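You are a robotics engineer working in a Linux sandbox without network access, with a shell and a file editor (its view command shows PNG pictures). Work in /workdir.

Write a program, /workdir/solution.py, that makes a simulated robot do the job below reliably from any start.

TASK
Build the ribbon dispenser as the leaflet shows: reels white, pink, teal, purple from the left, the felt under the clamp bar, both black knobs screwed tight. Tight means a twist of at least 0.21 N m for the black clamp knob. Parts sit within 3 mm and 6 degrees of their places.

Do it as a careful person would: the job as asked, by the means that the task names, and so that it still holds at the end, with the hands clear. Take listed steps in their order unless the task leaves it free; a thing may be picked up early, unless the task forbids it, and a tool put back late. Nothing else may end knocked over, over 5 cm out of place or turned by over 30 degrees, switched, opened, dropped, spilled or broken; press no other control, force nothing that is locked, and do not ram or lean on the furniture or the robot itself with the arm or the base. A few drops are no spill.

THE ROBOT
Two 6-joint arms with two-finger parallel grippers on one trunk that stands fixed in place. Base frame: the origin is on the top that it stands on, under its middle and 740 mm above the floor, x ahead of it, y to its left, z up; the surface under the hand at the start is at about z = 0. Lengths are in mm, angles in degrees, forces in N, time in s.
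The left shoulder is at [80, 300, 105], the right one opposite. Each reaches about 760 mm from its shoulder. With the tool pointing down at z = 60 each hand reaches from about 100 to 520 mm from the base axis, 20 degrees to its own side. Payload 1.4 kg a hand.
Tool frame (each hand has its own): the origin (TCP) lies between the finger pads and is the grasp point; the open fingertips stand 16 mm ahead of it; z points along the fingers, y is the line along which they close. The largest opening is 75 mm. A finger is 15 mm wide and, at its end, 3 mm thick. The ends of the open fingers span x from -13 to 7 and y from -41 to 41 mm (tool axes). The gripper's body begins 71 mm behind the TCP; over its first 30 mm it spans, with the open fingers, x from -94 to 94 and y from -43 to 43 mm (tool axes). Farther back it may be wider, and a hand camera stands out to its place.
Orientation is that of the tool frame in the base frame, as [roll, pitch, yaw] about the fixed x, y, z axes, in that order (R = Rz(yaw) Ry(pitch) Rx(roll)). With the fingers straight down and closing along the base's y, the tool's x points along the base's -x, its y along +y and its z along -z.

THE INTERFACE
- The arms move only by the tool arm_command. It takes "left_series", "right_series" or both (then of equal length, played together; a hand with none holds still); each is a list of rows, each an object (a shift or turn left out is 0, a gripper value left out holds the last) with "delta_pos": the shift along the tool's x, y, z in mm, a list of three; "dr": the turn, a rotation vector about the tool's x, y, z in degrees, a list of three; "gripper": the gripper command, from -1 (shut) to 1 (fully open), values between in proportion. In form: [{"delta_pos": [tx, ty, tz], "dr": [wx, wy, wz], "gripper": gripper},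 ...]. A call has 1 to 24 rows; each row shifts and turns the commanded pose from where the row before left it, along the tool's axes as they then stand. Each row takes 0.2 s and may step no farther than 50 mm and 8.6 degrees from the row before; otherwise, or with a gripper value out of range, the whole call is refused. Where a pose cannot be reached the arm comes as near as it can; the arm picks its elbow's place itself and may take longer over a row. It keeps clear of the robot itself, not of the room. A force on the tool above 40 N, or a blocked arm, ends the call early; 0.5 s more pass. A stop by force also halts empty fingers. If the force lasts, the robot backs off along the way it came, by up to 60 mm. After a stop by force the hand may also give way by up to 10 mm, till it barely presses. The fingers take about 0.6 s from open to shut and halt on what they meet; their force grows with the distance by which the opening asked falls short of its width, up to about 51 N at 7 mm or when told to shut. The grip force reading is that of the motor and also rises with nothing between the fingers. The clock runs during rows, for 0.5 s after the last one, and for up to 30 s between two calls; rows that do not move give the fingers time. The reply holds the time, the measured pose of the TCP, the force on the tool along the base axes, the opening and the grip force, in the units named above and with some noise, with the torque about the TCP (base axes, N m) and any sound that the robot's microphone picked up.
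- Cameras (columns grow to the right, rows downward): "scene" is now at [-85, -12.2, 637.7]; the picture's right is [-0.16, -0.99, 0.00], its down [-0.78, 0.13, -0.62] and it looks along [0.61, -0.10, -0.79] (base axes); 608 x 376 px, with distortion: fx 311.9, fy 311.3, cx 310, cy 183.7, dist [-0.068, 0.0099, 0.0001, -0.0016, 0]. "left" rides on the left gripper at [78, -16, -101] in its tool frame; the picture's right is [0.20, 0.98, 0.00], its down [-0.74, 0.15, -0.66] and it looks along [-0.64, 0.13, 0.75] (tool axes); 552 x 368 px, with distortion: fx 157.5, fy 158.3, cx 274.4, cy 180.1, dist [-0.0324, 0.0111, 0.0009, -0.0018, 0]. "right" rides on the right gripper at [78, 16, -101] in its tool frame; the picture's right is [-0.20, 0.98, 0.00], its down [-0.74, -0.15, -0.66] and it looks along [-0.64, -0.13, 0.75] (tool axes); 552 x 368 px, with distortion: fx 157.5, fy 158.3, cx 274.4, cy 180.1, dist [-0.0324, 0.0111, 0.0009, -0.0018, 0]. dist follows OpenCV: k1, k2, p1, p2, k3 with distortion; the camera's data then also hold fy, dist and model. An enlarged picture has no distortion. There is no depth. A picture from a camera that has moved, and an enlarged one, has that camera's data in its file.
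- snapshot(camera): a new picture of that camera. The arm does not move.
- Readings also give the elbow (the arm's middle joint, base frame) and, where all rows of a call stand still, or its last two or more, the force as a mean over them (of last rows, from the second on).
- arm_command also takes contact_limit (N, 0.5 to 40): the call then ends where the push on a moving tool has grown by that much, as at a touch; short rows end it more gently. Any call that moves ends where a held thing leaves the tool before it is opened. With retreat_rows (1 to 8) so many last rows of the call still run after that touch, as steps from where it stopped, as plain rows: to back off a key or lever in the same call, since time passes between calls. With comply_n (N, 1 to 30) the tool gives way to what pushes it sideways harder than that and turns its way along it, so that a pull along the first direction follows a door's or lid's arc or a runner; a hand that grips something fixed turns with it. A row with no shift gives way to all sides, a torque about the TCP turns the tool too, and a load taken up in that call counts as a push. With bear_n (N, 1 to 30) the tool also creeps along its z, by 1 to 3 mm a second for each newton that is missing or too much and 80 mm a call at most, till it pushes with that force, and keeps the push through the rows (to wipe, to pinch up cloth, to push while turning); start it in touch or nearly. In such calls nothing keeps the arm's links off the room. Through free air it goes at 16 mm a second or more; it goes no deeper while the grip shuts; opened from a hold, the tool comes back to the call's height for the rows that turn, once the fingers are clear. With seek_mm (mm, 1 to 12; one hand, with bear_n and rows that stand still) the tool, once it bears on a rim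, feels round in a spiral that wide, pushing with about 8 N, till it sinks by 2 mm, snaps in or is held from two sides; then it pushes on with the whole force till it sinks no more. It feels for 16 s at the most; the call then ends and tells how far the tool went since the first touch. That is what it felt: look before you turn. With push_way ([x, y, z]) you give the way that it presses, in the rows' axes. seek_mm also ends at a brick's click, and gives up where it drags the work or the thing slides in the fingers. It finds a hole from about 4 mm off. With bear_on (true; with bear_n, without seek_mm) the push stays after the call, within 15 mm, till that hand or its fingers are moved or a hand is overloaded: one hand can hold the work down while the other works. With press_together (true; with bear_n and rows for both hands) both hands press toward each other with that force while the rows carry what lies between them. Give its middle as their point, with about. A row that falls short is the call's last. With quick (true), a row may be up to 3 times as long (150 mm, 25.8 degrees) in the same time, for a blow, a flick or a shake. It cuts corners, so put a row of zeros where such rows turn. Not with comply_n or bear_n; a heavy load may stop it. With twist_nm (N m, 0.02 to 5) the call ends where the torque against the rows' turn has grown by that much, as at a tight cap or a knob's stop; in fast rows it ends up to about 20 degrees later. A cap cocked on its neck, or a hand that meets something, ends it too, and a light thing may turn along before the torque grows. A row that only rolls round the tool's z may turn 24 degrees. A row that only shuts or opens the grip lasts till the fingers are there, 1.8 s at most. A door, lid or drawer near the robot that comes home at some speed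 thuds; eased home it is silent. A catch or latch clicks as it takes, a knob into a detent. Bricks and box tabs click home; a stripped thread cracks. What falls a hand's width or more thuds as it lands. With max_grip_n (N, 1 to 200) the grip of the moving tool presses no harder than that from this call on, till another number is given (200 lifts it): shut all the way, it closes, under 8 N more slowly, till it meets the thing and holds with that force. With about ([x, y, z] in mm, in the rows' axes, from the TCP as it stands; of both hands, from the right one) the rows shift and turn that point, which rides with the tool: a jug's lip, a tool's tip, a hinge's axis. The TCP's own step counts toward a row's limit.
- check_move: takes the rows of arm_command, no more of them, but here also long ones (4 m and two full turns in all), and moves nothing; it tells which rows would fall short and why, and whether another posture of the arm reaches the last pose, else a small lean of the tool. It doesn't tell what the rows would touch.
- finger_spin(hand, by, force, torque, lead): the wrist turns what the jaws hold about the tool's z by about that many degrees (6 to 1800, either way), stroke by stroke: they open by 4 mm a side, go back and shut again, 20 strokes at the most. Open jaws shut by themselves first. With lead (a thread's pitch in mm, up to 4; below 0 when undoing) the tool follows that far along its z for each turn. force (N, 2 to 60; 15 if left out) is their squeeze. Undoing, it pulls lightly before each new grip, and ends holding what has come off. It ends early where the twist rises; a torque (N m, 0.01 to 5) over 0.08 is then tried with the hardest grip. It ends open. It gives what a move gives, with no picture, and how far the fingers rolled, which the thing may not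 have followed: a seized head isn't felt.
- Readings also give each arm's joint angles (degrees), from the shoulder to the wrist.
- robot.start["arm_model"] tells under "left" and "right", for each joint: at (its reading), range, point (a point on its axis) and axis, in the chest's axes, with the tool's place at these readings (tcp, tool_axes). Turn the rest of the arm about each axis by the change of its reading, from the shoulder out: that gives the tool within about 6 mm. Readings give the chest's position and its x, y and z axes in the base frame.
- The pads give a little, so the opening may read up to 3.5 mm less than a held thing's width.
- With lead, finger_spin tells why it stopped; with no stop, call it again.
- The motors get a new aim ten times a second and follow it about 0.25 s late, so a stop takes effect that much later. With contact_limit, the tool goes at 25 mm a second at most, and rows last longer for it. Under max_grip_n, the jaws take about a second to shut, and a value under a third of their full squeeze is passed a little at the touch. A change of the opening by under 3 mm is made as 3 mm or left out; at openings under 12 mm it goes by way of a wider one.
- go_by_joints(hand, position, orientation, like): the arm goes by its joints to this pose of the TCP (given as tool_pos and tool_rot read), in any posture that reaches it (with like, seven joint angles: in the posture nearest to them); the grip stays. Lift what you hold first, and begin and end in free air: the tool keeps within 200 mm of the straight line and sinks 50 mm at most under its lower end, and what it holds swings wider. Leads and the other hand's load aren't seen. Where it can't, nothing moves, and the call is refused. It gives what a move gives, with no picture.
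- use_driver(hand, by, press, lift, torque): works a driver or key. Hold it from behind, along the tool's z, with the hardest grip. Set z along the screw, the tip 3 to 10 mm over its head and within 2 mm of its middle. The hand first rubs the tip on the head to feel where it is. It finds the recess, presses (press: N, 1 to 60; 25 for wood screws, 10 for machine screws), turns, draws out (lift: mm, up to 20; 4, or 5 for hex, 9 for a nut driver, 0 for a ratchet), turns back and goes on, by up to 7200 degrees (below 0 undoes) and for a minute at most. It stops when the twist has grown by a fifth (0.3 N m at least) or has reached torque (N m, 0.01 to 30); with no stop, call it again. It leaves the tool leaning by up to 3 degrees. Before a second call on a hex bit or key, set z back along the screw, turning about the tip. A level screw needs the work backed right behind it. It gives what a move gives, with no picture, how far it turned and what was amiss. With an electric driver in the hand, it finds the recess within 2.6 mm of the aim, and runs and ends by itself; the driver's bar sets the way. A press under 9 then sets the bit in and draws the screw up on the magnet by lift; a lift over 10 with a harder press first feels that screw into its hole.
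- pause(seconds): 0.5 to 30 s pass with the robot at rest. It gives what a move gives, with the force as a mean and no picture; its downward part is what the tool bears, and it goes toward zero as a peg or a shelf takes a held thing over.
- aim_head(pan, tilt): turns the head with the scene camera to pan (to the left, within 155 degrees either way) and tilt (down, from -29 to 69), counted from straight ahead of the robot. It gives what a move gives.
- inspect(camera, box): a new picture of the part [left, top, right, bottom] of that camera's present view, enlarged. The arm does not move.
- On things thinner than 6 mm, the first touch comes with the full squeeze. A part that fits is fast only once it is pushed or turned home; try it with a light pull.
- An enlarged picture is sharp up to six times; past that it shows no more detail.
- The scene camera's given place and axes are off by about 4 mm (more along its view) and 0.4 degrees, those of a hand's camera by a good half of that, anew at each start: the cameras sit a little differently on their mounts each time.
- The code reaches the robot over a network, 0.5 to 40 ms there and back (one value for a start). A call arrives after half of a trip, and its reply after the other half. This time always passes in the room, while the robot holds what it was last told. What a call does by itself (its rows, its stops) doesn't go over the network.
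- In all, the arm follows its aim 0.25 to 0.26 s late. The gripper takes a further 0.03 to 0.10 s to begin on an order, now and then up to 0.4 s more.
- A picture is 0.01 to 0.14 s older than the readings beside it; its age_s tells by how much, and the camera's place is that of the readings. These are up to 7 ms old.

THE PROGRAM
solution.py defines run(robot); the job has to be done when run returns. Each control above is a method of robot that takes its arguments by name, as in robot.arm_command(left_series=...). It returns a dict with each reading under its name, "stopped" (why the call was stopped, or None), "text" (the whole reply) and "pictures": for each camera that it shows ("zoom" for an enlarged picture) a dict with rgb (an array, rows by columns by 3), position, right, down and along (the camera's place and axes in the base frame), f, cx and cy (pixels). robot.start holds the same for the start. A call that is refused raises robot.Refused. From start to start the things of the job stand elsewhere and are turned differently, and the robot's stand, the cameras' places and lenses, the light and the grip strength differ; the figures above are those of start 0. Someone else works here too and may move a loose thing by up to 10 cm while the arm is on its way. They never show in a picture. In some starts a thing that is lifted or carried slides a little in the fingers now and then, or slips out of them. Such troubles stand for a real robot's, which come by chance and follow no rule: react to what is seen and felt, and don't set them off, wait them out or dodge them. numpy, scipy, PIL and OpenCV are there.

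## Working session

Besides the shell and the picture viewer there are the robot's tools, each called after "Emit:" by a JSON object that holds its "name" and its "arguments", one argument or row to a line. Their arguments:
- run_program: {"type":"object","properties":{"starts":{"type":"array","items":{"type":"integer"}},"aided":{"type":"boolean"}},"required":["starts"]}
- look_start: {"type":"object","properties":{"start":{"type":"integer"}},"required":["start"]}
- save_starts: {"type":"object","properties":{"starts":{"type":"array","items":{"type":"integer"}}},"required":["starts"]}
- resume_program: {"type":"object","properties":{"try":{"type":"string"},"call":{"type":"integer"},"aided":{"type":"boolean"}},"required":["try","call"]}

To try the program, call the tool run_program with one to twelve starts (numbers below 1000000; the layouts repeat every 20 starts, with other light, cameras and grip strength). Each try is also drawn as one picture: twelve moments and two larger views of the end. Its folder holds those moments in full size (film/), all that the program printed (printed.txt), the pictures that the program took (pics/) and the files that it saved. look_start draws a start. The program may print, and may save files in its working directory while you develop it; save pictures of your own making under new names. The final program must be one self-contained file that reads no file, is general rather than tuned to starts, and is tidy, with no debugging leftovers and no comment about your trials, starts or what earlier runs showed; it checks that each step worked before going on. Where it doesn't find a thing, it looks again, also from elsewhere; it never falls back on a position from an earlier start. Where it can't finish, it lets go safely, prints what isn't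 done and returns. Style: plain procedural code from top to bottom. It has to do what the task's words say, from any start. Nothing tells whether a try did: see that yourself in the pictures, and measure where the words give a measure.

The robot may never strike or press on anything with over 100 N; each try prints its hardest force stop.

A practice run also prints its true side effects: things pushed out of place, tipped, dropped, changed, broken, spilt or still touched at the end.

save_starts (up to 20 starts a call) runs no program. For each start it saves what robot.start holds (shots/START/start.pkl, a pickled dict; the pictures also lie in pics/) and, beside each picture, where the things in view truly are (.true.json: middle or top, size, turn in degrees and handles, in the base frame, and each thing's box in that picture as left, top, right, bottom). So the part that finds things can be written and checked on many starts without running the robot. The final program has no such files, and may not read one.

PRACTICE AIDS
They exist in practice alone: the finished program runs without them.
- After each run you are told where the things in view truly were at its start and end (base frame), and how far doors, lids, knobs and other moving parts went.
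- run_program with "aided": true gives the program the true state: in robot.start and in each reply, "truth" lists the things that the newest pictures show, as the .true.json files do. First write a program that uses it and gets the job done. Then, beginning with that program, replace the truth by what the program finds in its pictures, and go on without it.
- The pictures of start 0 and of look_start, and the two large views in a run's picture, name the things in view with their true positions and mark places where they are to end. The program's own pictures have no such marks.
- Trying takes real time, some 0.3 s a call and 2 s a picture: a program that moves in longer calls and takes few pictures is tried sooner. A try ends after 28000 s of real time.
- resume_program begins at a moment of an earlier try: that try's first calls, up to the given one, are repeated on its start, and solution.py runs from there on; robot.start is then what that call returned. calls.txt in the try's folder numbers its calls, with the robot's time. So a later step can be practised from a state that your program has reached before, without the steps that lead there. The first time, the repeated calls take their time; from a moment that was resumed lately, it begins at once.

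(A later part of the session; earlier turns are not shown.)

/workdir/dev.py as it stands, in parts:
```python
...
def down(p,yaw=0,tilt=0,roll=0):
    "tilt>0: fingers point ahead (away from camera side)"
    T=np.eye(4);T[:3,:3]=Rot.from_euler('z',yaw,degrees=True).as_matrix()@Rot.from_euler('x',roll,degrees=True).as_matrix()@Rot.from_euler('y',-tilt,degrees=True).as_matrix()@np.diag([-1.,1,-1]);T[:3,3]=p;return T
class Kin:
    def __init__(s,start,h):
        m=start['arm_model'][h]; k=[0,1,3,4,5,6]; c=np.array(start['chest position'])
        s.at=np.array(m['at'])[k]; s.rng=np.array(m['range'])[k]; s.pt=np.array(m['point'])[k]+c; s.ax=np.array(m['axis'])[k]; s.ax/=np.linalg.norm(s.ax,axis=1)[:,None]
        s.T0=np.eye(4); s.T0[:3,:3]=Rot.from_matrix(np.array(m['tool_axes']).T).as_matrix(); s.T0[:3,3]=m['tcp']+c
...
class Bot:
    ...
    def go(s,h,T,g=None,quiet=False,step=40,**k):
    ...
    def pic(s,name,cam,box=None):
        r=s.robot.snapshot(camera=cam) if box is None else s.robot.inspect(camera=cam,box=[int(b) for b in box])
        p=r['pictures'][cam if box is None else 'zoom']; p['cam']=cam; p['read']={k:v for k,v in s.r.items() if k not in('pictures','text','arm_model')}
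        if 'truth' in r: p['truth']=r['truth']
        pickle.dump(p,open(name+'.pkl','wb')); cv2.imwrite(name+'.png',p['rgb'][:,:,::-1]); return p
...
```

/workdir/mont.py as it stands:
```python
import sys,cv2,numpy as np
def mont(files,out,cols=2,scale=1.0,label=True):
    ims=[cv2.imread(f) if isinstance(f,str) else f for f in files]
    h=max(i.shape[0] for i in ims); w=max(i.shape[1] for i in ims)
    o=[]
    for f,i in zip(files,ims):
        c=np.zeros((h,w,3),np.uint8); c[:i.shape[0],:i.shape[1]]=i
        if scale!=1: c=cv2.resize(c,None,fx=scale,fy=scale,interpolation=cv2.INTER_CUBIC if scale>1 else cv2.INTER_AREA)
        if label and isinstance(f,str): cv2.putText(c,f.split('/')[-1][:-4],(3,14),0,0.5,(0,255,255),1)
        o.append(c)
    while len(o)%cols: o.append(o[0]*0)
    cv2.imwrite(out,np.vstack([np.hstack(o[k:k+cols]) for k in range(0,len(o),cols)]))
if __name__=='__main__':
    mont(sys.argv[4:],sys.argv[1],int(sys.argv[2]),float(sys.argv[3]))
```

View /workdir/pics/m.png

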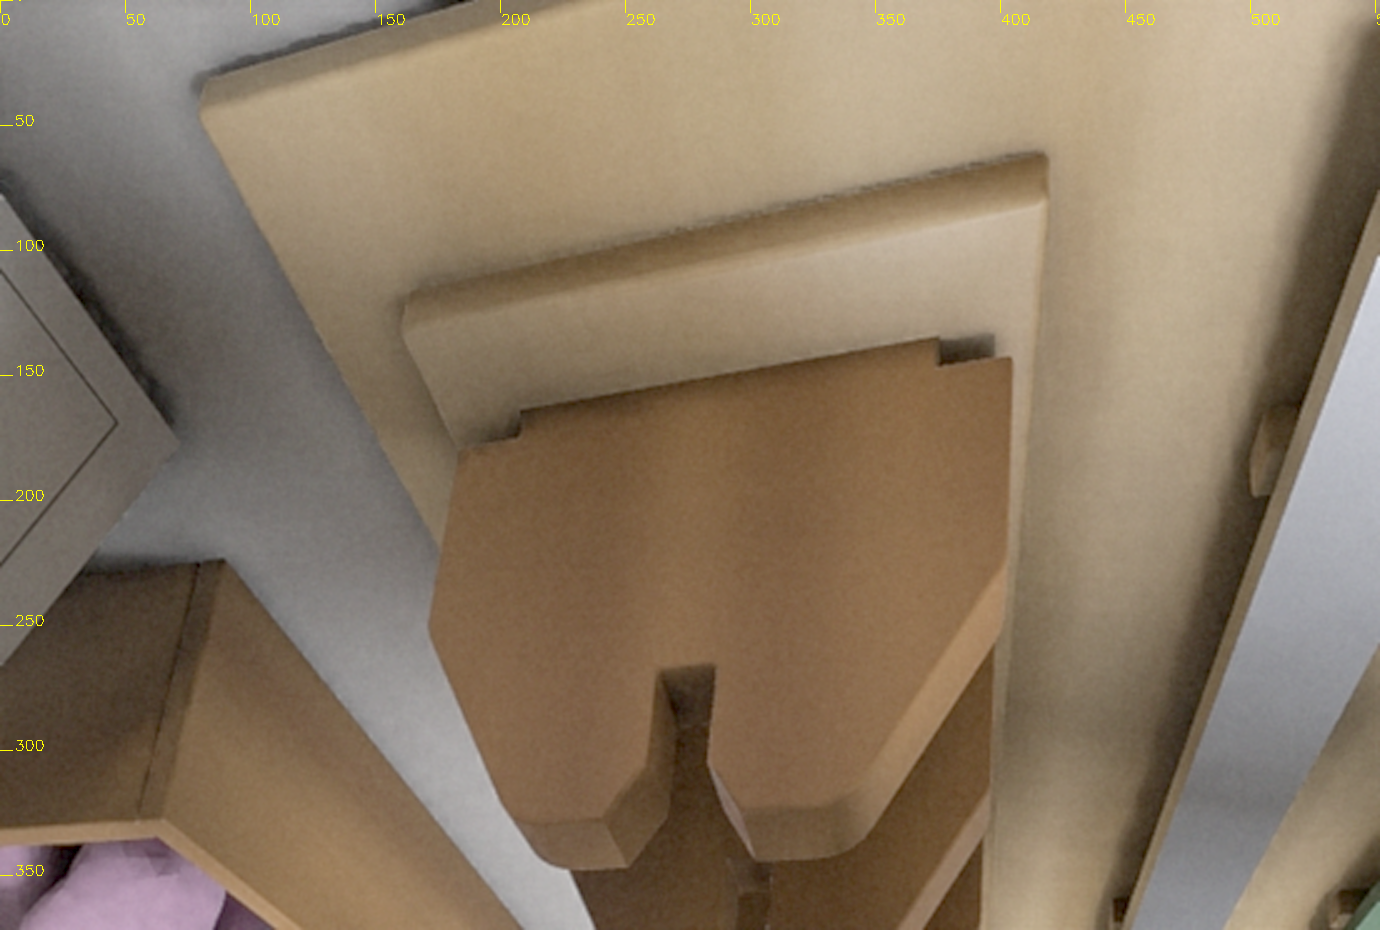

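```bash
mkdir -p /workdir/src; cd /workdir; cat > src/a_geom.py <<'EOF'
# ---------------------------------------------------------------- poses

def pose(position=(0, 0, 0), x=0.0, y=0.0, z=0.0):
    """A 4x4 pose: turned about the fixed x, y and z axes (degrees), then shifted."""
    T = np.eye(4)
    T[:3, :3] = Rotation.from_euler("xyz", [x, y, z], degrees=True).as_matrix()
    T[:3, 3] = position
    return T


def inv(T):
    return np.linalg.inv(T)


def carry(T, points):
    return np.asarray(points, float) @ T[:3, :3].T + T[:3, 3]


def moved(T, shift):
    """T shifted along the axes that it is given in."""
    return pose(shift) @ T


def nudged(T, step):
    """T shifted and turned in its own axes by [mm, mm, mm, degrees, degrees, degrees]."""
    D = np.eye(4)
    D[:3, :3] = cv2.Rodrigues(np.radians(np.asarray(step[3:], float)))[0]
    D[:3, 3] = step[:3]
    return T @ D


def step_between(A, B):
    """The step that nudges A to B."""
    D = inv(A) @ B
    return np.r_[D[:3, 3], Rotation.from_matrix(D[:3, :3]).as_rotvec(degrees=True)]


def heading(T):
    return np.degrees(np.arctan2(T[1, 0], T[0, 0]))


def lean(T):
    return np.degrees(np.arccos(np.clip(T[2, 2], -1, 1)))


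def unit(v):
    v = np.asarray(v, float)
    return v / (np.linalg.norm(v, axis=-1, keepdims=True) + 1e-12)


# ---------------------------------------------------------------- shapes
# A shape lists edge samples, round sides (whose outline depends on the viewer) and convex solids (which hide
# what lies behind them). An edge sample is a row: point, tangent, the normals of its two faces, weight.

def edge(a, b, face1, face2, weight=1.0, margin=0.7):
    a, b = np.asarray(a, float), np.asarray(b, float)
    length = np.linalg.norm(b - a)
    count = max(2, int(length / SPACING))
    along = np.linspace(margin, length - margin, count)[:, None]
    rest = np.r_[unit(b - a), unit(face1), unit(face2), weight]
    return np.c_[a + along * unit(b - a), np.tile(rest, (count, 1))]


def ring(centre, radius, face, hole=False, weight=1.0):
    """A circular edge of a flat face with the normal `face`."""
    face = unit(face)
    u = unit(np.cross(face, np.roll(face, 1)))
    count = max(20, int(2 * np.pi * radius / SPACING))
    angle = np.arange(count)[:, None] * 2 * np.pi / count
    out = np.cos(angle) * u + np.sin(angle) * np.cross(face, u)
    faces = np.tile(face, (count, 1))
    return np.c_[centre + radius * out, np.cross(face, out), faces, faces if hole else out, np.full(count, weight)]


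def solid(points):
    """The bounding planes and corners of the convex hull of points."""
    points = np.asarray(points, float)
    planes = ConvexHull(points).equations
    return planes[np.unique(planes.round(4), axis=0, return_index=True)[1]], points


def prism(outline, low, high, axis):
    """The two copies of a flat outline at low and high along axis."""
    outline = np.asarray(outline, float)
    return [np.insert(outline, axis, level, axis=1) for level in (low, high)]


def prism_edges(outline, low, high, axis, weights=(1.0, 1.0), ribs=()):
    """The edges of a prism: both outlines and the ribs at the listed corners. The outline runs anticlockwise."""
    outline = np.asarray(outline, float)
    run = np.roll(outline, -1, axis=0) - outline
    sides = np.insert(np.c_[run[:, 1], -run[:, 0]], axis, 0, axis=1)
    ends = prism(outline, low, high, axis)
    rows = [edge(ends[0][i], ends[1][i], sides[i - 1], sides[i]) for i in ribs]
    for corners, sign, weight in zip(ends, (-1, 1), weights):
        for i in range(len(outline) if weight else 0):
            rows.append(edge(corners[i - 1], corners[i], sign * np.eye(3)[axis], sides[i - 1], weight))
    return rows


def rectangle(half_x, half_y, x=0.0, y=0.0):
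    return np.array([(-half_x, -half_y), (half_x, -half_y), (half_x, half_y), (-half_x, half_y)]) + (x, y)


def circle(radius, x=0.0, y=0.0, count=20):
    angle = np.arange(count) * 2 * np.pi / count
    return np.c_[x + radius * np.cos(angle), y + radius * np.sin(angle)]


def shape(edges=(), solids=(), rounds=()):
    return {"edges": np.vstack([np.zeros((0, 13)), *edges]), "rounds": list(rounds),
            "solids": [solid(np.vstack(points)) for points in solids]}


def outline_samples(form, eye):
    """The edge samples of a shape that face a viewer at eye (in the shape's axes)."""
    rows = [form["edges"]]
    for start, end, radius, weight in form["rounds"]:
        axis = unit(np.subtract(end, start))
        toward = eye - start - axis * np.dot(eye - start, axis)
        distance = np.linalg.norm(toward)
        if distance > 1.5 * radius:
            toward, cosine = toward / distance, radius / distance
            for sign in (-1, 1):
                out = cosine * toward + sign * np.sqrt(1 - cosine ** 2) * np.cross(axis, toward)
                rows.append(edge(start + radius * out, end + radius * out, toward, -toward, weight, 0.3))
    rows = np.vstack(rows)
    sight = unit(eye - rows[:, :3])
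    facing = np.c_[np.sum(sight * rows[:, 6:9], axis=1), np.sum(sight * rows[:, 9:12], axis=1)]
    rows = rows.copy()
    crease = (facing.min(axis=1) > 0) & (np.sum(rows[:, 6:9] * rows[:, 9:12], axis=1) < 0.99)
    rows[crease, 12] *= 0.4
    return rows[facing.max(axis=1) > 0.03]


def hidden_by(planes, eye, points, grown):
    """Which sight lines from eye to points pass through a convex solid, grown by so many mm."""
    start = planes[:, :3] @ eye + planes[:, 3] - grown
    slope = (points - eye) @ planes[:, :3].T
    crossing = -start / np.where(np.abs(slope) < 1e-9, 1e-9, slope)
    enter = np.where(slope < 0, crossing, 0).max(axis=1)
    leave = np.where(slope >= 0, crossing, 1).min(axis=1)
    return np.maximum(enter, 0) < np.minimum(leave, 1)


EOF
cat > src/c_fit.py <<'EOF'
# ---------------------------------------------------------------- pictures and fitting shapes to them
# Poses are chains of named frames and fixed transforms. A view is a picture with its camera's chain. A body is a
# shape with its chain. Fitting changes the named frames until the bodies' edges lie on the pictures' edges.

def chained(frames, chain):
    T = np.eye(4)
    for link in chain:
        T = T @ (frames[link] if isinstance(link, str) else link)
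    return T


def camera_pose(picture):
    T = np.eye(4)
    axes = np.c_[picture["right"], picture["down"], picture["along"]]
    T[:3, :3] = Rotation.from_matrix(axes).as_matrix()
    T[:3, 3] = picture["position"]
    return T


def make_view(picture, chain):
    rgb = np.ascontiguousarray(picture["rgb"][:, :, :3])
    return {"chain": chain, "rgb": rgb, "smooth": cv2.GaussianBlur(rgb.astype(np.float32), (0, 0), 0.8),
            "focal": np.array([picture["f"], picture.get("fy", picture["f"])], float),
            "centre": np.array([picture["cx"], picture["cy"]], float) - 0.5,
            "dist": np.array(picture.get("dist", np.zeros(5)), float), "size": np.array(rgb.shape[1::-1])}


def project(view, points):
    """Pixels of points given in the camera's axes."""
    xy = np.clip(points[:, :2] / np.maximum(points[:, 2:], 1.0), -3, 3)
    k1, k2, p1, p2, k3 = view["dist"]
    x, y = xy.T
    r2 = x * x + y * y
    gain = 1 + r2 * (k1 + r2 * (k2 + r2 * k3))
    bent = np.c_[x * gain + 2 * p1 * x * y + p2 * (r2 + 2 * x * x), y * gain + 2 * p2 * x * y + p1 * (r2 + 2 * y * y)]
    return bent * view["focal"] + view["centre"]


def sample(image, pixels):
    pixels = np.asarray(pixels, np.float32)
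    return cv2.remap(image, pixels[..., 0], pixels[..., 1], cv2.INTER_LINEAR, borderMode=cv2.BORDER_REPLICATE)


def edge_distances(view):
    """For each of 12 edge directions, how far every pixel is from an edge of about that direction."""
    if "distances" not in view:
        level = cv2.GaussianBlur(np.log(view["smooth"] + 20), (0, 0), 0.8)
        gx, gy = cv2.Scharr(level, cv2.CV_32F, 1, 0) / 32, cv2.Scharr(level, cv2.CV_32F, 0, 1) / 32
        best = np.argmax(gx ** 2 + gy ** 2, axis=2)[:, :, None]
        gx, gy = np.take_along_axis(gx, best, 2)[:, :, 0], np.take_along_axis(gy, best, 2)[:, :, 0]
        low = max(0.018, 3 * np.median(np.hypot(gx, gy))) * 1e4
        found = cv2.Canny((gx * 1e4).astype(np.int16), (gy * 1e4).astype(np.int16), low, 1.6 * low, L2gradient=True)
        direction = np.degrees(np.arctan2(gy, gx))
        maps = []
        for k in range(12):
            fitting = (found > 0) & (np.abs((direction - 15 * k + 90) % 180 - 90) < 17)
            distance = cv2.distanceTransform((~fitting).astype(np.uint8), cv2.DIST_L2, 3)
            maps.append(np.pad(np.minimum(distance, 99), 1, constant_values=99))
        view["distances"] = np.array(maps)
    return view["distances"]


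def visible_edges(frames, view, body, scenery, free=()):
    """A body's visible edge samples in a view: pixels, normals, weights and the pixels' slopes by the free frames."""
    camera, T = chained(frames, view["chain"]), chained(frames, body["chain"])
    rows = outline_samples(body["shape"], carry(inv(T), camera[:3, 3]))
    world = carry(T, rows[:, :3])
    local = carry(inv(camera), world)
    pixels = project(view, local)
    keep = (local[:, 2] > 20) & np.all((pixels > 2) & (pixels < view["size"] - 3), axis=1)
    for other in [body] + [b for b in scenery if b["name"] != body["name"]]:
        back = inv(chained(frames, other["chain"]))
        for planes, _ in other["shape"]["solids"]:
            grown = -0.15 if other is body else other["halo"]
            keep[keep] = ~hidden_by(planes, carry(back, camera[:3, 3]), carry(back, world[keep]), grown)
    rows, world, local, pixels = rows[keep], world[keep], local[keep], pixels[keep]
    run = project(view, local + 0.1 * rows[:, 3:6] @ (camera[:3, :3].T @ T[:3, :3]).T) - pixels
    weights = rows[:, 12] * np.minimum(1, np.linalg.norm(run, axis=1) * 10 * SPACING / 5)
    by_point = np.stack([project(view, local + 0.01 * camera[k, :3]) - pixels for k in range(3)], axis=2) * 100
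    slopes = np.zeros((len(rows), 2, 6 * len(free)))
    for chain, sign in ((body["chain"], 1), (view["chain"], -1)):
        for i, link in enumerate(chain):
            if isinstance(link, str) and link in free:
                F, k = chained(frames, chain[:i + 1]), 6 * list(free).index(link)
                swing = np.radians(np.cross(F[:3, :3].T, (world - F[:3, 3])[:, None]))
                slopes[:, :, k:k + 3] += sign * by_point @ F[:3, :3]
                slopes[:, :, k + 3:k + 6] += sign * by_point @ swing.transpose(0, 2, 1)
    return pixels, unit(run[:, ::-1] * (1, -1)), weights, slopes


def match_edges(view, pixels, normals, reach):
    """For each sample, how far along its normal the likeliest picture edge lies, and how clear that edge is."""
    steps = np.arange(-reach - 2, reach + 3)
    lines = pixels[:, None] + steps[:, None] * normals[:, None]
    along = 1.3 * (normals[:, ::-1] * (1, -1))[:, None]
    colours = (sample(view["smooth"], lines - along) + sample(view["smooth"], lines)
               + sample(view["smooth"], lines + along)) / 3
    change = (colours[:, 2:] - colours[:, :-2]) / (colours.mean(axis=(1, 2), keepdims=True) + 20)
    strength = np.linalg.norm(change, axis=2)
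    before, middle, after = strength[:, :-2], strength[:, 1:-1], strength[:, 2:]
    clear = np.where((middle >= before) & (middle > after), np.clip((middle - 0.03) / 0.15, 0, 1), 0)
    merit = clear * (1 + np.minimum(middle, 1)) * np.exp(-(steps[2:-2] / reach) ** 2)
    at = np.arange(len(pixels)), merit.argmax(axis=1)
    bend = np.minimum(before[at] - 2 * middle[at] + after[at], -1e-6)
    return steps[2:-2][at[1]] + np.clip(0.5 * (before[at] - after[at]) / bend, -0.5, 0.5), clear[at]


def search(frames, views, bodies, scenery, spreads, tries=3000):
    """Coarse fit: an annealed random search over the frames named in spreads. Returns the share of edges met."""
    random = np.random.default_rng(0)
    sigma = np.concatenate(list(spreads.values()))
    tables = []
    for view in views:
        seen = [visible_edges(frames, view, body, scenery, spreads) for body in bodies]
        pixels, normals, weights, slopes = (np.concatenate(part) for part in zip(*seen))
        if weights.sum() > 5:
            pick = np.searchsorted(np.cumsum(weights), np.linspace(0.002, 0.998, 160) * weights.sum())
            turn = np.round(np.degrees(np.arctan2(normals[pick, 1], normals[pick, 0])) / 15).astype(int) % 12
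            tables.append((edge_distances(view), pixels[pick], turn, slopes[pick] * sigma, weights.sum()))
    if not tables:
        return 0.0
    _, sway, ways = np.linalg.svd(np.vstack([t[3].reshape(-1, len(sigma)) for t in tables]), full_matrices=False)
    sway = sway / np.sqrt(160 * len(tables)) + 1e-6
    guesses = random.normal(size=(tries, len(sigma))) * 1.2
    guesses[0] = 0
    blur = max(3.0, 0.25 * np.sqrt(np.sum(sway[:3] ** 2)))
    while True:
        score = 0.0
        for distances, pixels, turn, slopes, weight in tables:
            spots = (guesses @ (slopes @ ways.T).reshape(-1, len(sigma)).T).reshape(len(guesses), -1, 2) + pixels + 1.5
            column = np.clip(spots[..., 0], 0, distances.shape[2] - 1).astype(int)
            row = np.clip(spots[..., 1], 0, distances.shape[1] - 1).astype(int)
            score = score + weight * np.mean(1 / (1 + (distances[turn, row, column] / blur) ** 2), axis=1)
        score = score / sum(t[4] for t in tables)
        order = np.argsort(0.004 * np.sum(guesses ** 2, axis=1) - score)
        if blur < 1.3:
            break
        best = guesses[order[:tries // 40]]
        jitter = np.minimum(0.6, 0.9 * blur / sway) * random.uniform(0.2, 1, size=(14 * len(best), 1))
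        guesses = np.vstack([best, np.repeat(best, 14, axis=0) + jitter * random.normal(size=jitter.shape)])
        blur *= 0.82
    for name, step in zip(spreads, (guesses[order[0]] @ ways * sigma).reshape(-1, 6)):
        frames[name] = nudged(frames[name], step)
    return score[order[0]]


def refine(frames, views, bodies, scenery, spreads, expected, reaches=(6, 4, 3, 2, 2)):
    """Fine fit by robust least squares, drawn toward the expected frames. Returns each body's share of edges met."""
    prior = 1 / np.concatenate(list(spreads.values())) ** 2
    for reach in reaches:
        slopes, misses, weights, met = [np.zeros((0, len(prior)))], [[]], [[]], {b["name"]: [0, 0] for b in bodies}
        for view in views:
            for body in bodies:
                pixels, normals, weight, slope = visible_edges(frames, view, body, scenery, spreads)
                if len(pixels):
                    miss, clear = match_edges(view, pixels, normals, reach)
                    slopes.append(np.einsum("ni,nij->nj", normals, slope))
                    misses.append(miss)
                    weights.append(weight * clear)
                    met[body["name"]][0] += np.sum(weight * (clear > 0.15) * (np.abs(miss) < 1.3))
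                    met[body["name"]][1] += np.sum(weight)
        slopes, misses, weights = np.vstack(slopes), np.concatenate(misses), np.concatenate(weights)
        drift = np.concatenate([step_between(expected[name], frames[name]) for name in spreads])
        step = np.zeros(len(prior))
        for width in (0.5 * reach, 0.35 * reach, 0.3 * reach):
            trust = 0.25 * weights / (1 + ((misses - slopes @ step) / width) ** 2)
            normal = slopes.T @ (slopes * trust[:, None]) + np.diag(prior)
            step = np.linalg.solve(normal, slopes.T @ (trust * misses) - prior * drift)
        for name, part in zip(spreads, step.reshape(-1, 6)):
            frames[name] = nudged(frames[name], part)
    doubt = dict(zip(spreads, np.sqrt(np.diag(np.linalg.inv(normal))).reshape(-1, 6)))
    return {name: good / max(total, 15) for name, (good, total) in met.items()}, doubt


def make_body(name, form, chain, halo=1.0):
    return {"name": name, "shape": form, "chain": chain, "halo": halo}


EOF
cat > src/0_head.py <<'EOF'
"""Builds the ribbon dispenser."""
import cv2
import numpy as np
from scipy.spatial import ConvexHull
from scipy.spatial.transform import Rotation

SPACING = 1.5


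EOF
cat > lib.py <<'EOF'
import glob,pickle,os,json,time
_src=''.join(open(f).read() for f in sorted(glob.glob('/workdir/src/*.py')))
exec(compile(_src,'all.py','exec'))
np.set_printoptions(precision=2,suppress=True,linewidth=200)
def overlay(frames,view,bodies,scenery=None,scale=2,gamma=0.8):
    im=(255*(view['rgb'][:,:,::-1]/255.)**gamma).astype(np.uint8); im=cv2.resize(im,None,fx=scale,fy=scale,interpolation=cv2.INTER_CUBIC)
    for b in bodies:
        px,n,w,_=visible_edges(frames,view,b,bodies if scenery is None else scenery)
        if not len(px): continue
        m,c=match_edges(view,px,n,2)
        for p,mm,cc in zip(px,m,c):
            q=tuple(int(v) for v in np.round(((p+0.5)*scale-0.5)*16))
            cv2.circle(im,q,12,(0,255,0) if abs(mm)<1.3 and cc>0.15 else (0,0,255),-1,cv2.LINE_AA,4)
    return im
def load(f): return pickle.load(open(f,'rb'))
def readpose(r,h): return pose(r[h+'_tool_pos'],*r[h+'_tool_rot'])
EOF
cat > cal_base.py <<'EOF'
from lib import *
from mont import mont
def base_shape(g):
    up=(0,0,1); top=g['top']
    E=prism_edges(rectangle(g['hx'],g['hy']),0,top,2,(0,0.5))
    for k in range(5):
        r=np.c_[rectangle(g['sl']/2,g['sw']/2,g['sx'],(2-k)*g['pitch']),np.full(4,top)]
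        E+=[edge(r[i-1],r[i],up,up) for i in range(4)]
    R=[]
    for s in (-1,1):
        R.append((np.array([g['tx'],s*g['ty'],38.]),np.array([g['tx'],s*g['ty'],48.]),g['tr'],3.))
        E.append(ring((g['tx'],s*g['ty'],g['tz']),g['tt'],up,True,1.))
    return shape(E,[prism(rectangle(g['hx'],g['hy']),0,top,2)],R)
g=dict(top=24,hx=77.5,hy=125,sl=61,sw=12.5,sx=30,pitch=43.5,tx=-55.5,ty=104,tr=3,tz=50,tt=2)
if __name__=='__main__':
  F={'base':pose((314,-60,0))}
  V={}
  for grp in (['006_start0/b_l1','006_start0/b_l1y','006_start0/b_l1z'],['006_start0/b_l2','006_start0/b_l2y','006_start0/b_l2z'],['006_start0/b_l3','006_start0/b_l3z'],['006_start0/b_l4'],['006_start0/b_r1'],['005_start0/a_left2','005_start0/a_left2z'],['005_start0/a_left4','005_start0/a_left4z'],['006_start0/b_sz']):
    ps=[load(f'runs/{n}.pkl') for n in grp]; name=grp[0]; cam=ps[0]['cam']
    H=camera_pose(ps[0]) if cam=='scene' else readpose(ps[0]['read'],cam)
    F[name]=H; vs=[make_view(p,[name,inv(H)@camera_pose(p)]) for p in ps]; V[name]=vs
    B=[make_body('base',base_shape(g),['base'])]
    sp={name:np.array([5,5,5,3,3,3.] if cam!='scene' else [4,4,4,.4,.4,.4])}
    t=time.time(); s=search(F,vs[:1],B,[],sp); t1=time.time()-t
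    refine(F,vs[:1],B,[],sp,{name:H}); q=refine(F,vs,B,[],sp,{name:H})
    print(name,round(s,2),q,step_between(H,F[name]),round(t1,2),round(time.time()-t,2))
  mont([overlay(F,v,B,scale=1) for vs in V.values() for v in vs][:12],'pics/m.png',3)
  pickle.dump((F,V),open('cal_base.pkl','wb'))
EOF
python3 cal_base.py
```

```text
006_start0/b_l1 0.68 ({'base': np.float64(0.7861561930844316)}, {'006_start0/b_l1': array([0.18, 0.19, 0.23, 0.13, 0.16, 0.08])}) [-0.63  3.74  2.72  0.3   1.42  0.57] 0.12 0.16
006_start0/b_l2 0.66 ({'base': np.float64(0.8970044027365428)}, {'006_start0/b_l2': array([0.08, 0.2 , 0.2 , 0.17, 0.08, 0.08])}) [ 4.29 -0.56  4.42  2.13  0.04  0.46] 0.08 0.13
006_start0/b_l3 0.54 ({'base': np.float64(0.7596793023337919)}, {'006_start0/b_l3': array([0.33, 0.19, 0.53, 0.48, 0.22, 0.19])}) [4.08 3.33 6.01 1.13 1.14 0.59] 0.08 0.12
006_start0/b_l4 0.77 ({'base': np.float64(0.9354342783030886)}, {'006_start0/b_l4': array([1.23, 1.08, 2.35, 0.32, 0.57, 0.29])}) [3.12 0.1  1.02 0.96 0.84 0.5 ] 0.09 0.12
006_start0/b_r1 0.75 ({'base': np.float64(0.9995363374997179)}, {'006_start0/b_r1': array([1.1 , 1.23, 2.55, 0.36, 0.52, 0.29])}) [ 0.95  1.11  0.08 -0.7   1.28  3.03] 0.1 0.12
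005_start0/a_left2 0.69 ({'base': np.float64(0.9075916913404133)}, {'005_start0/a_left2': array([0.18, 0.36, 0.2 , 0.18, 0.15, 0.09])}) [ 4.58  4.97  5.08 -0.4   1.77  1.51] 0.09 0.13
005_start0/a_left4 0.46 ({'base': np.float64(0.6964979287656341)}, {'005_start0/a_left4': array([0.33, 0.54, 0.62, 0.25, 0.18, 0.12])}) [ 4.09 -4.2   2.04  1.13  0.44  0.47] 0.08 0.13
006_start0/b_sz 0.88 ({'base': np.float64(0.930222340164067)}, {'006_start0/b_sz': array([2.1 , 1.78, 0.55, 0.14, 0.16, 0.07])}) [ 2.3  -0.11 -1.74  0.15  0.12  0.2 ] 0.11 0.15
```

View /workdir/pics/m.png

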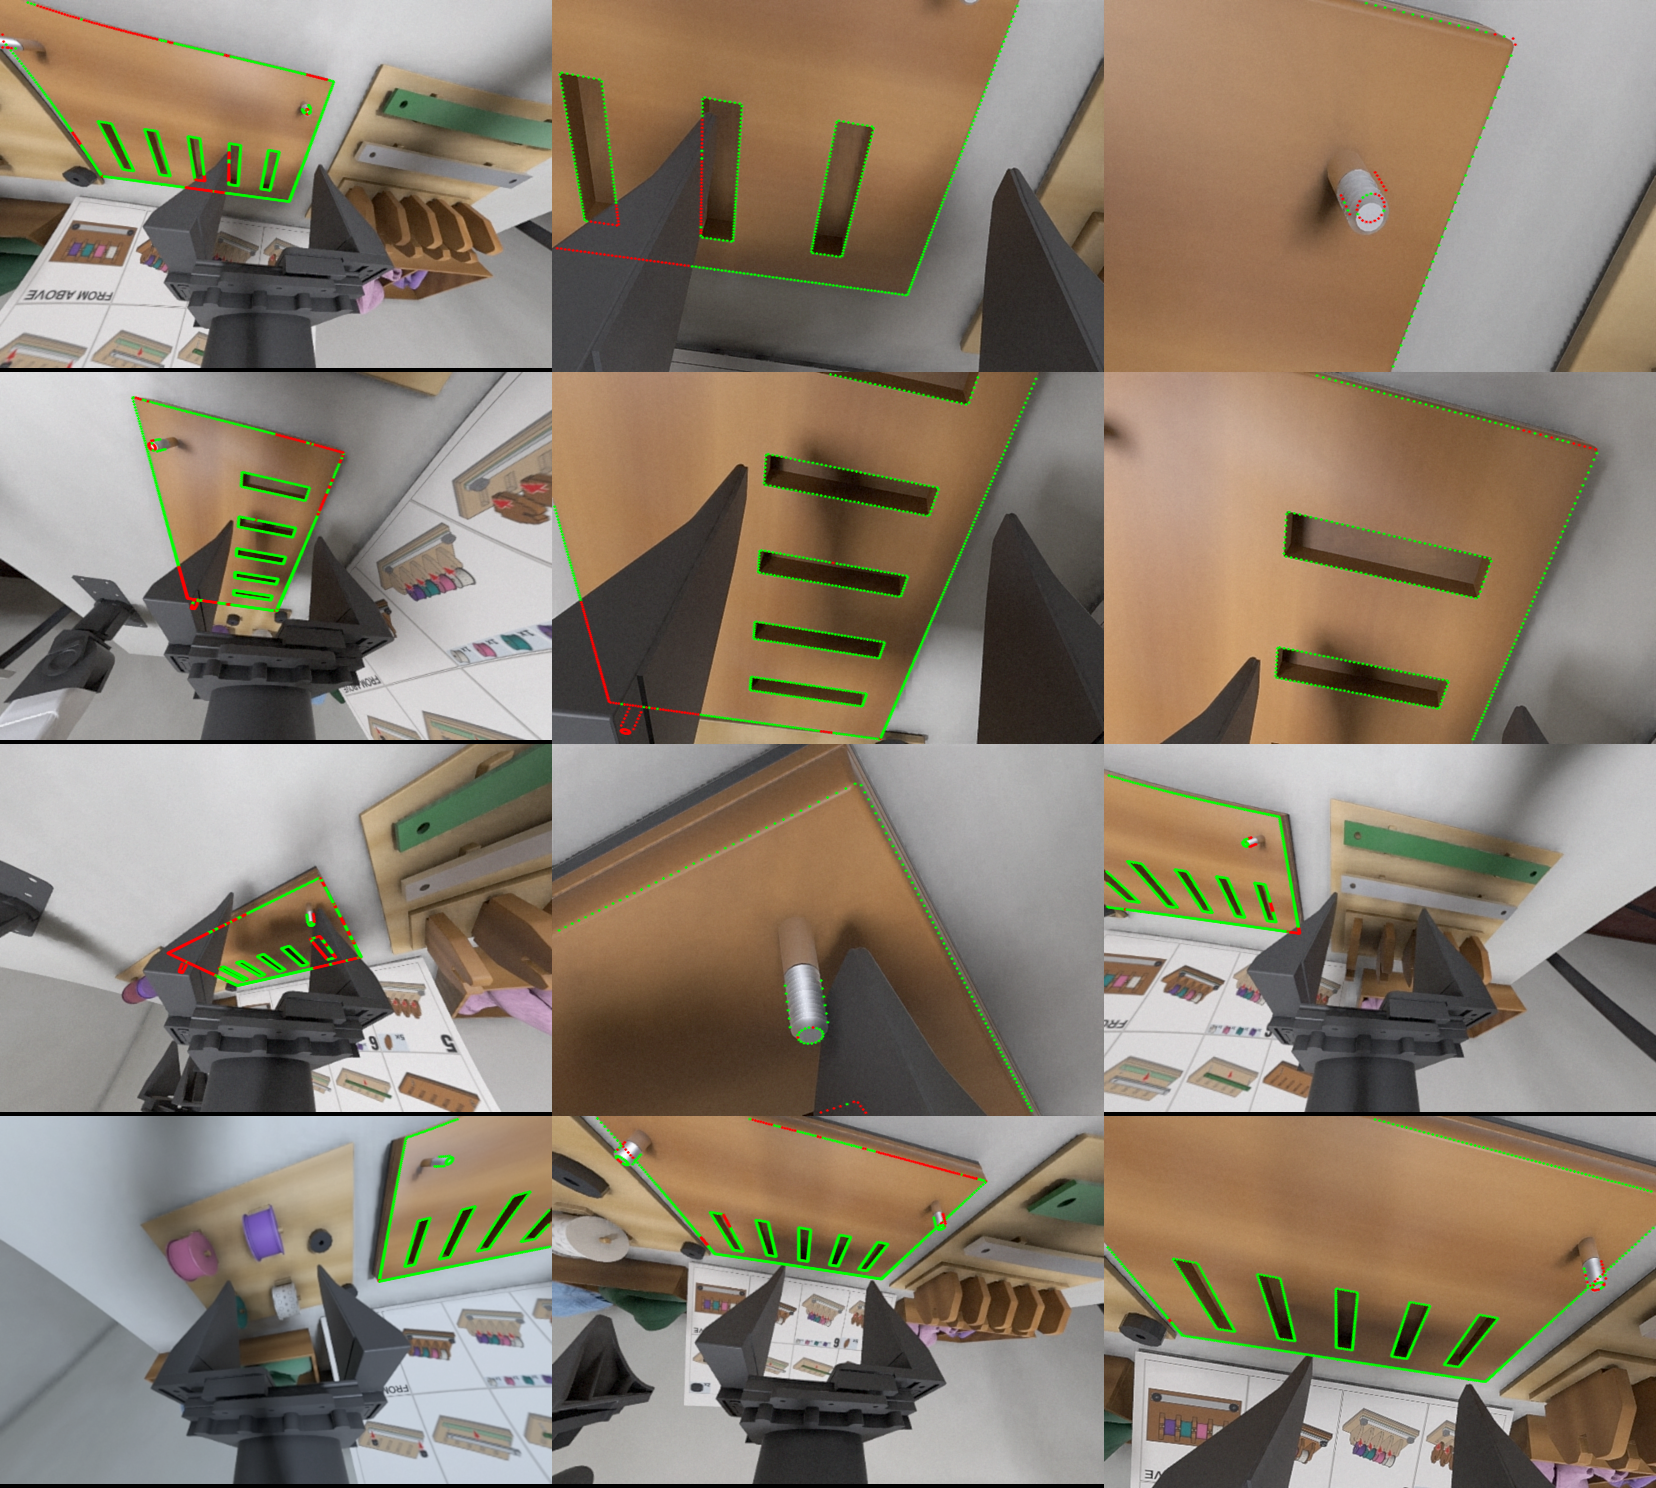

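```bash
cd /workdir; cat > calib.py <<'EOF'
from lib import *
def calibrate(F,items,g,names,spreads,expected,reaches=(5,4,3,3,2,2,2),scenery=()):
    """items: list of (view, bodyfn(g)->list of bodies)"""
    keys=list(spreads); prior=np.r_[1/np.concatenate([spreads[k] for k in keys])**2,np.full(len(names),1/3.**2)]
    g0=dict(g)
    for reach in reaches:
        A=[];M=[];W=[]
        for v,fn in items:
            B=fn(g); Bs=[fn({**g,n:g[n]+1e-4}) for n in names]
            def vv(gg):
                u=dict(v); u['centre']=v['centre']+gg.get('pix',0); return u
            for i,b in enumerate(B):
                sc=list(scenery)+B
                px,nr,w,sl=visible_edges(F,vv(g),b,sc,keys)
                if not len(px): continue
                m,c=match_edges(v,px,nr,reach)
                cols=[]
                for n,bb in zip(names,Bs):
                    p2=visible_edges(F,vv({**g,n:g[n]+1e-4}),bb[i],sc)[0]
                    cols.append(np.sum((p2-px)*nr,axis=1)*1e4 if len(p2)==len(px) else np.zeros(len(px)))
                A.append(np.c_[np.einsum('ni,nij->nj',nr,sl),np.array(cols).T]);M.append(m);W.append(w*c)
        A=np.vstack(A);M=np.concatenate(M);W=np.concatenate(W)
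        drift=np.r_[np.concatenate([step_between(expected[k],F[k]) for k in keys]),[g[n]-g0[n] for n in names]]
        s=np.zeros(len(prior))
        for wd in (.5,.35,.3):
            t=.25*W/(1+((M-A@s)/(wd*reach))**2); N=A.T@(A*t[:,None])+np.diag(prior); s=np.linalg.solve(N,A.T@(t*M)-prior*drift)
        for i,k in enumerate(keys): F[k]=nudged(F[k],s[6*i:6*i+6])
        for i,n in enumerate(names): g[n]+=s[6*len(keys)+i]
    sd=np.sqrt(np.diag(np.linalg.inv(N)))[6*len(keys):]
    print(' '.join(f'{n}={g[n]:.2f}({d:.2f})' for n,d in zip(names,sd)),'rms',np.sqrt(np.sum(t*M**2)/t.sum()).round(2))
EOF
cat > cal2.py <<'EOF'
from calib import *
from cal_base import base_shape,g
F,V=load('cal_base.pkl')
g['hx']=77.4;g['hy']=124.8;g['pix']=0;g['sl']=60.6
items=[(v,lambda g:[make_body('base',base_shape(g),['base'])]) for vs in V.values() for v in vs]
sp={k:np.array([5,5,5,3,3,3.]) for k in V}
calibrate(F,items,g,['hx','sl','sw','sx','pitch','tx','ty','tr','tz','tt','pix'],sp,dict(F))
calibrate(F,items,g,['hx','sl','sw','sx','pitch','tx','ty','tr','tz','tt','pix'],sp,dict(F),(2,2,2))
for k,vs in V.items():
    if len(vs)>1:
        p=load(f'runs/{k}.pkl')
        print(k,[ (v['focal'][0],v['centre']) for v in vs])
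EOF
python3 cal2.py
```

```text
hx=77.15(0.12) sl=60.56(0.17) sw=12.65(0.06) sx=29.75(0.11) pitch=43.45(0.04) tx=-54.29(0.17) ty=104.14(0.12) tr=2.97(0.04) tz=49.90(0.28) tt=2.00(0.05) pix=-0.02(0.16) rms 0.28
hx=77.13(0.13) sl=60.53(0.17) sw=12.65(0.06) sx=29.76(0.12) pitch=43.45(0.04) tx=-54.21(0.17) ty=104.16(0.12) tr=2.97(0.04) tz=49.99(0.27) tt=2.00(0.05) pix=-0.01(0.16) rms 0.27
006_start0/b_l1 [(np.float64(157.5), array([273.9, 179.6])), (np.float64(536.9), array([303.9, 222.4])), (np.float64(851.0), array([ 83.1, 579.9]))]
006_start0/b_l2 [(np.float64(157.5), array([273.9, 179.6])), (np.float64(476.7), array([319.1, 189.3])), (np.float64(472.4), array([278.3, 381.5]))]
006_start0/b_l3 [(np.float64(157.5), array([273.9, 179.6])), (np.float64(856.6), array([ 56.1, 290.9]))]
005_start0/a_left2 [(np.float64(157.5), array([273.9, 179.6])), (np.float64(283.1), array([281.8, 296.3]))]
005_start0/a_left4 [(np.float64(157.5), array([273.9, 179.6])), (np.float64(446.8), array([272.8, 229.3]))]
```

```bash
cd /workdir; cat > cal3.py <<'EOF'
from calib import *
from mont import mont
def strip_shape(h,r=3.5,hx=11,hy=118,ty=104):
    E=prism_edges(rectangle(hx,hy),0,h,2,(0.7,1),range(4))
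    E+=[ring((0,s*ty,h),r,(0,0,1),True,2) for s in (-1,1)]
    return shape(E,[prism(rectangle(hx,hy),0,h,2)])
def board_shape(hx,hy,z0,z1,x=0): return shape(prism_edges(rectangle(hx,hy,x),z0,z1,2,(0,0.5)),[prism(rectangle(hx,hy,x),z0,z1,2)])
F={'rack':pose((331,244,0),z=0.3),'felt':pose((241,243.6,16),z=.3),'bar':pose((296,243.9,16),z=.3)}
B=[make_body('rack',board_shape(115,135,0,8),['rack']),make_body('felt',strip_shape(5),['felt']),make_body('bar',strip_shape(8),['bar'])]
V={}
for grp in (['005_start0/a_left5','005_start0/a_left5z'],['006_start0/b_l4','006_start0/b_l4y','006_start0/b_l4z'],['005_start0/a_left3'],['006_start0/b_sy'],['003_start0/pics/006_zoom']):
    def ld(n):
        if 'pics' not in n: return load(f'runs/{n}.pkl')
        p=json.load(open(f'runs/{n}.json')); p['rgb']=cv2.imread(f'runs/{n}.png')[:,:,::-1]; p['cam']='scene'; return p
    ps=[ld(n) for n in grp]; name=grp[0]; cam=ps[0]['cam']
    H=camera_pose(ps[0]) if cam=='scene' else readpose(ps[0]['read'],cam)
    F[name]=H; vs=[make_view(p,[name,inv(H)@camera_pose(p)]) for p in ps]; V[name]=vs
    sp={name:np.array([5,5,5,3,3,3.] if cam!='scene' else [4,4,4,.4,.4,.4])}
    s=search(F,vs[:1],B,B,sp); refine(F,vs[:1],B,B,sp,{name:H}); q=refine(F,vs,B,B,sp,{name:H})
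    print(name,round(s,2),q[0],step_between(H,F[name]))
g=dict(rf=3.5,rb=3.5,ty=104,hx=11,bx=115,by=135)
fn=lambda g:[make_body('rack',board_shape(g['bx'],g['by'],0,8),['rack']),make_body('felt',strip_shape(5,g['rf'],g['hx'],118,g['ty']),['felt']),make_body('bar',strip_shape(8,g['rb'],g['hx'],118,g['ty']),['bar'])]
sp={k:np.array([5,5,5,3,3,3.]) for k in V}; sp['felt']=sp['bar']=np.array([1,1,.1,.01,.01,.3])
calibrate(F,[(v,fn) for vs in V.values() for v in vs],g,list(g),sp,dict(F))
v=V['005_start0/a_left5'][1]; C=chained(F,v['chain'])
uv=np.array([(184,181),(404.5,143),(171.5,251),(402.5,226),(206,328),(241,327),(256,309),(263,268),(286,265),(283.5,305),(298,323),(341,318),(208,174),(375.5,146),(208.5,164),(375.5,135.5),(397,134)])
d=np.c_[(uv-v['centre'])/v['focal'],np.ones(len(uv))]@C[:3,:3].T
X=C[:3,3]+d*((146-C[1,3])/d[:,1])[:,None]
print((X-(386.5,146,8))[:,[0,2]].round(1).tolist())
pickle.dump((F,V),open('cal_rack.pkl','wb'))
EOF
python3 cal3.py
```

```text
005_start0/a_left5 0.71 {'rack': np.float64(0.5988092365021095), 'felt': np.float64(0.8210063285469367), 'bar': np.float64(0.9306435893121712)} [ 0.98  1.65  3.65 -0.97  1.24  0.86]
006_start0/b_l4 0.71 {'rack': np.float64(0.7387965513714624), 'felt': np.float64(0.9281832203518726), 'bar': np.float64(0.8862731237698445)} [0.24 0.4  1.63 1.39 1.29 0.72]
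005_start0/a_left3 0.69 {'rack': np.float64(0.7380540607076498), 'felt': np.float64(0.8506325887289058), 'bar': np.float64(0.9487853255645738)} [2.77 1.78 3.39 0.28 1.95 1.12]
006_start0/b_sy 0.74 {'rack': np.float64(0.6488440886009653), 'felt': np.float64(0.9106490922686423), 'bar': np.float64(0.9308240658695814)} [ 3.84 -1.94  0.29  0.09 -0.04  0.13]
003_start0/pics/006_zoom 0.78 {'rack': np.float64(0.7421671346109114), 'felt': np.float64(0.7656483360775879), 'bar': np.float64(0.9807722707191322)} [ 3.41 -2.18 -0.19  0.07  0.01  0.13]
rf=3.68(0.06) rb=3.66(0.07) ty=103.98(0.10) hx=11.05(0.04) bx=114.98(0.35) by=134.67(0.17) rms 0.26
[[38.9, 15.3], [-39.4, 14.2], [38.8, 46.2], [-39.6, 46.5], [20.9, 78.0], [8.7, 78.4], [4.4, 72.2], [3.7, 56.9], [-4.0, 56.6], [-4.5, 71.4], [-9.7, 78.1], [-22.8, 77.2], [29.4, 13.9], [-30.3, 13.5], [29.9, 9.2], [-30.1, 9.0], [-37.0, 9.9]]
```

```bash
cd /workdir; cat > solution.py <<'EOF'
import sys; sys.path.insert(0,'/workdir')
from dev import *
def run(robot):
    b=Bot(robot); t0=time.time()
    b.go('left',down([380,296,140],0,10),quiet=True); b.go('right',down([380,-296,140],0,10),quiet=True)
    b.pic('s','scene',[200,130,420,266])
    rng=np.random.default_rng(1)
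    b.go('left',down([330,120,150],0,30),quiet=True)
    G=down([340,-20,100],0,30)
    b.go('left',G,quiet=True)
    box=[130,0,420,193]
    n=0
    for mode in (0,1):
      for d in [(20,0,0,0,0,0),(-20,0,0,0,0,0),(0,20,0,0,0,0),(0,-20,0,0,0,0),(0,0,20,0,0,0),(0,0,-20,0,0,0),(0,0,0,6,0,0),(0,0,0,-6,0,0),(0,0,0,0,6,0),(0,0,0,0,-6,0),(0,0,0,0,0,6),(0,0,0,0,0,-6)]:
        D=np.eye(4);D[:3,3]=d[:3];D[:3,:3]=Rot.from_rotvec(d[3:],degrees=True).as_matrix()
        R=rows(G,G@D)+rows(G@D,G)
        if mode:
            cur=G
            for a in (1,-.8,.6,-.45,.3,-.15,0):
                D=np.eye(4);D[:3,3]=np.array([2.5,3,1.5])*a;D[:3,:3]=Rot.from_rotvec(np.array([.5,.7,1.])*a,degrees=True).as_matrix()
                R+=rows(cur,G@D);cur=G@D
        b.r=robot.arm_command(left_series=R)
        b.pic(f'k{n:02d}','left',box); n+=1
    for i,T in enumerate([down([340,-100,100],0,45),down([340,40,100],0,30),down([270,-60,70],-90,0),down([270,-60,70],-90,15),down([260,40,70],-60,0),down([260,40,70],-120,0),down([260,40,70],0,0)]):
        b.go('left',T,quiet=True); b.pic(f'm{i}','left',[100,0,450,233])
    b.go('left',down([200,100,140],-30,0),quiet=True)
    b.go('left',down([200,60,60],-90,0),quiet=True)
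    b.go('right',down([200,-130,140],30,0),quiet=True)
    b.go('right',down([130,-130,60],90,0),quiet=True)
    for g in (1,0.2,-0.6):
        for h in ('left','right'):
            r=b.cmd[h]
            b.r=robot.arm_command(**{h+'_series':[{'gripper':g}]}); b.pic(f'f_{h}_{g}',h,[175,125,375,258]); b.pic(f'fw_{h}_{g}',h)
    b.go('left',down([200,60,90],0,0),g=1,quiet=True)
    b.go('right',down([170,-70,40],90,50),g=1,quiet=True)
    b.pic('side','right');b.pic('sidez','right',[180,110,380,243])
    print(time.time()-t0)
EOF
```

```text
(no output)
```

Emit:
{"name": "run_program", "arguments": {
  "starts": [0,1]
}}

```text
start 0: the program ran to its end; ended at 78 s after 93 calls; force stops 0; side effects: none; picture: runs/007_start0/film.png
truly, at the start (base frame, mm): wooden upright middle [385.0, 336.0, 47.0], turned -90.0 degrees; wooden upright middle [385.0, 290.0, 47.0], turned -90.0 degrees; wooden upright middle [386.0, 244.0, 47.0], turned -90.0 degrees; wooden upright middle [386.0, 198.0, 47.0], turned -90.0 degrees; wooden upright middle [386.0, 152.0, 47.0], turned -90.0 degrees; white lace reel middle [383.0, -320.0, 34.0], turned 2.0 degrees; pink ribbon reel middle [287.0, -414.0, 34.0], turned 2.0 degrees; teal ribbon reel middle [387.0, -410.0, 34.0], turned 2.0 degrees; purple ribbon reel middle [283.0, -324.0, 34.0], turned 2.0 degrees; green felt strip middle [241.0, 244.0, 19.0], turned -90.0 degrees; silver clamp bar middle [296.0, 244.0, 20.0], turned -90.0 degrees; black clamp knob middle [314.0, -262.0, 15.0], turned -170.0 degrees; black clamp knob middle [408.0, -225.0, 15.0], turned -130.0 degrees; board of uprights middle [331.0, 244.0, 8.0], turned -90.0 degrees; board of reels middle [334.0, -342.0, 7.0],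 turned -88.0 degrees; small pink lace top middle [602.0, 277.0, 31.0], its own corners (two of the hem, then the upper outer ends) [[618.0, 350.0, 10.0], [666.0, 185.0, 2.0], [597.0, 252.0, 1.0], [583.0, 273.0, 1.0]], the middle of its top edge [662.0, 247.0, 2.0], 15% lying open
truly, at the end (base frame, mm): wooden upright middle [385.0, 336.0, 47.0], turned -90.0 degrees; wooden upright middle [385.0, 290.0, 47.0], turned -90.0 degrees; wooden upright middle [386.0, 244.0, 47.0], turned -90.0 degrees; wooden upright middle [386.0, 198.0, 47.0], turned -90.0 degrees; wooden upright middle [386.0, 152.0, 47.0], turned -90.0 degrees; white lace reel middle [383.0, -320.0, 34.0], turned 2.0 degrees; pink ribbon reel middle [287.0, -414.0, 34.0], turned 2.0 degrees; teal ribbon reel middle [387.0, -410.0, 34.0], turned 2.0 degrees; green felt strip middle [241.0, 244.0, 19.0], turned -90.0 degrees; silver clamp bar middle [296.0, 244.0, 20.0], turned -90.0 degrees; dispenser base middle [314.0, -60.0, 25.0], turned -90.0 degrees; board of uprights middle [331.0, 244.0, 8.0], turned -90.0 degrees; board of reels middle [334.0, -342.0, 7.0], turned -88.0 degrees; dispenser leaflet middle [571.0, -64.0, 133.0], turned -92.0 degrees
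  !! None ['right hand out of reach, approached as far as the arm can: row 7 (row 7: the arm would meet the other arm; short by 28.0 mm and 4.0 degrees)']
  !! None ['right hand out of reach, approached as far as the arm can: row 1 (row 1: the arm would meet the other arm; short by 16.0 mm and 8.0 degrees)']
109.276362657547

start 1: the program ran to its end; ended at 75 s after 93 calls; force stops 0; side effects: none; picture: runs/007_start1/film.png
truly, at the start (base frame, mm): wooden upright middle [405.0, 322.0, 47.0], turned -93.0 degrees; wooden upright middle [403.0, 276.0, 47.0], turned -93.0 degrees; wooden upright middle [401.0, 230.0, 47.0], turned -93.0 degrees; wooden upright middle [398.0, 184.0, 47.0], turned -93.0 degrees; wooden upright middle [396.0, 138.0, 47.0], turned -93.0 degrees; white lace reel middle [379.0, -312.0, 34.0], turned 7.0 degrees; pink ribbon reel middle [291.0, -413.0, 34.0], turned 7.0 degrees; teal ribbon reel middle [390.0, -401.0, 34.0], turned 7.0 degrees; purple ribbon reel middle [280.0, -324.0, 34.0], turned 7.0 degrees; green felt strip middle [256.0, 237.0, 19.0], turned -93.0 degrees; silver clamp bar middle [311.0, 234.0, 20.0], turned -93.0 degrees; black clamp knob middle [172.0, -248.0, 7.0], turned 124.0 degrees; black clamp knob middle [360.0, -243.0, 15.0], turned -83.0 degrees; board of uprights middle [346.0, 232.0, 8.0], turned -93.0 degrees; board of reels middle [332.0, -338.0, 7.0], turned -83.0 degrees; small pink lace top middle [602.0, 277.0, 31.0], its own corners (two of the hem, then the upper outer ends) [[618.0, 350.0, 10.0], [666.0, 185.0, 2.0], [597.0, 252.0, 1.0], [583.0, 273.0, 1.0]], the middle of its top edge [662.0, 247.0, 2.0], 15% lying open
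truly, at the end (base frame, mm): wooden upright middle [405.0, 322.0, 47.0], turned -93.0 degrees; wooden upright middle [403.0, 276.0, 47.0], turned -93.0 degrees; wooden upright middle [401.0, 230.0, 47.0], turned -93.0 degrees; wooden upright middle [398.0, 184.0, 47.0], turned -93.0 degrees; wooden upright middle [396.0, 138.0, 47.0], turned -93.0 degrees; white lace reel middle [379.0, -312.0, 34.0], turned 7.0 degrees; pink ribbon reel middle [291.0, -413.0, 34.0], turned 7.0 degrees; teal ribbon reel middle [390.0, -401.0, 34.0], turned 7.0 degrees; green felt strip middle [256.0, 237.0, 19.0], turned -93.0 degrees; silver clamp bar middle [311.0, 234.0, 20.0], turned -93.0 degrees; black clamp knob middle [172.0, -248.0, 7.0], turned 124.0 degrees; dispenser base middle [314.0, -60.0, 25.0], turned -90.0 degrees; board of uprights middle [346.0, 232.0, 8.0], turned -93.0 degrees; board of reels middle [332.0, -338.0, 7.0], turned -83.0 degrees; dispenser leaflet middle [585.0, -60.0, 133.0], turned -90.0 degrees
  !! None ['right hand out of reach, approached as far as the arm can: row 7 (row 7: the arm would meet the other arm; short by 29.0 mm and 4.0 degrees)']
  !! None ['right hand out of reach, approached as far as the arm can: row 1 (row 1: the arm would meet the other arm; short by 14.0 mm and 7.0 degrees)']
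107.9267246723175
```

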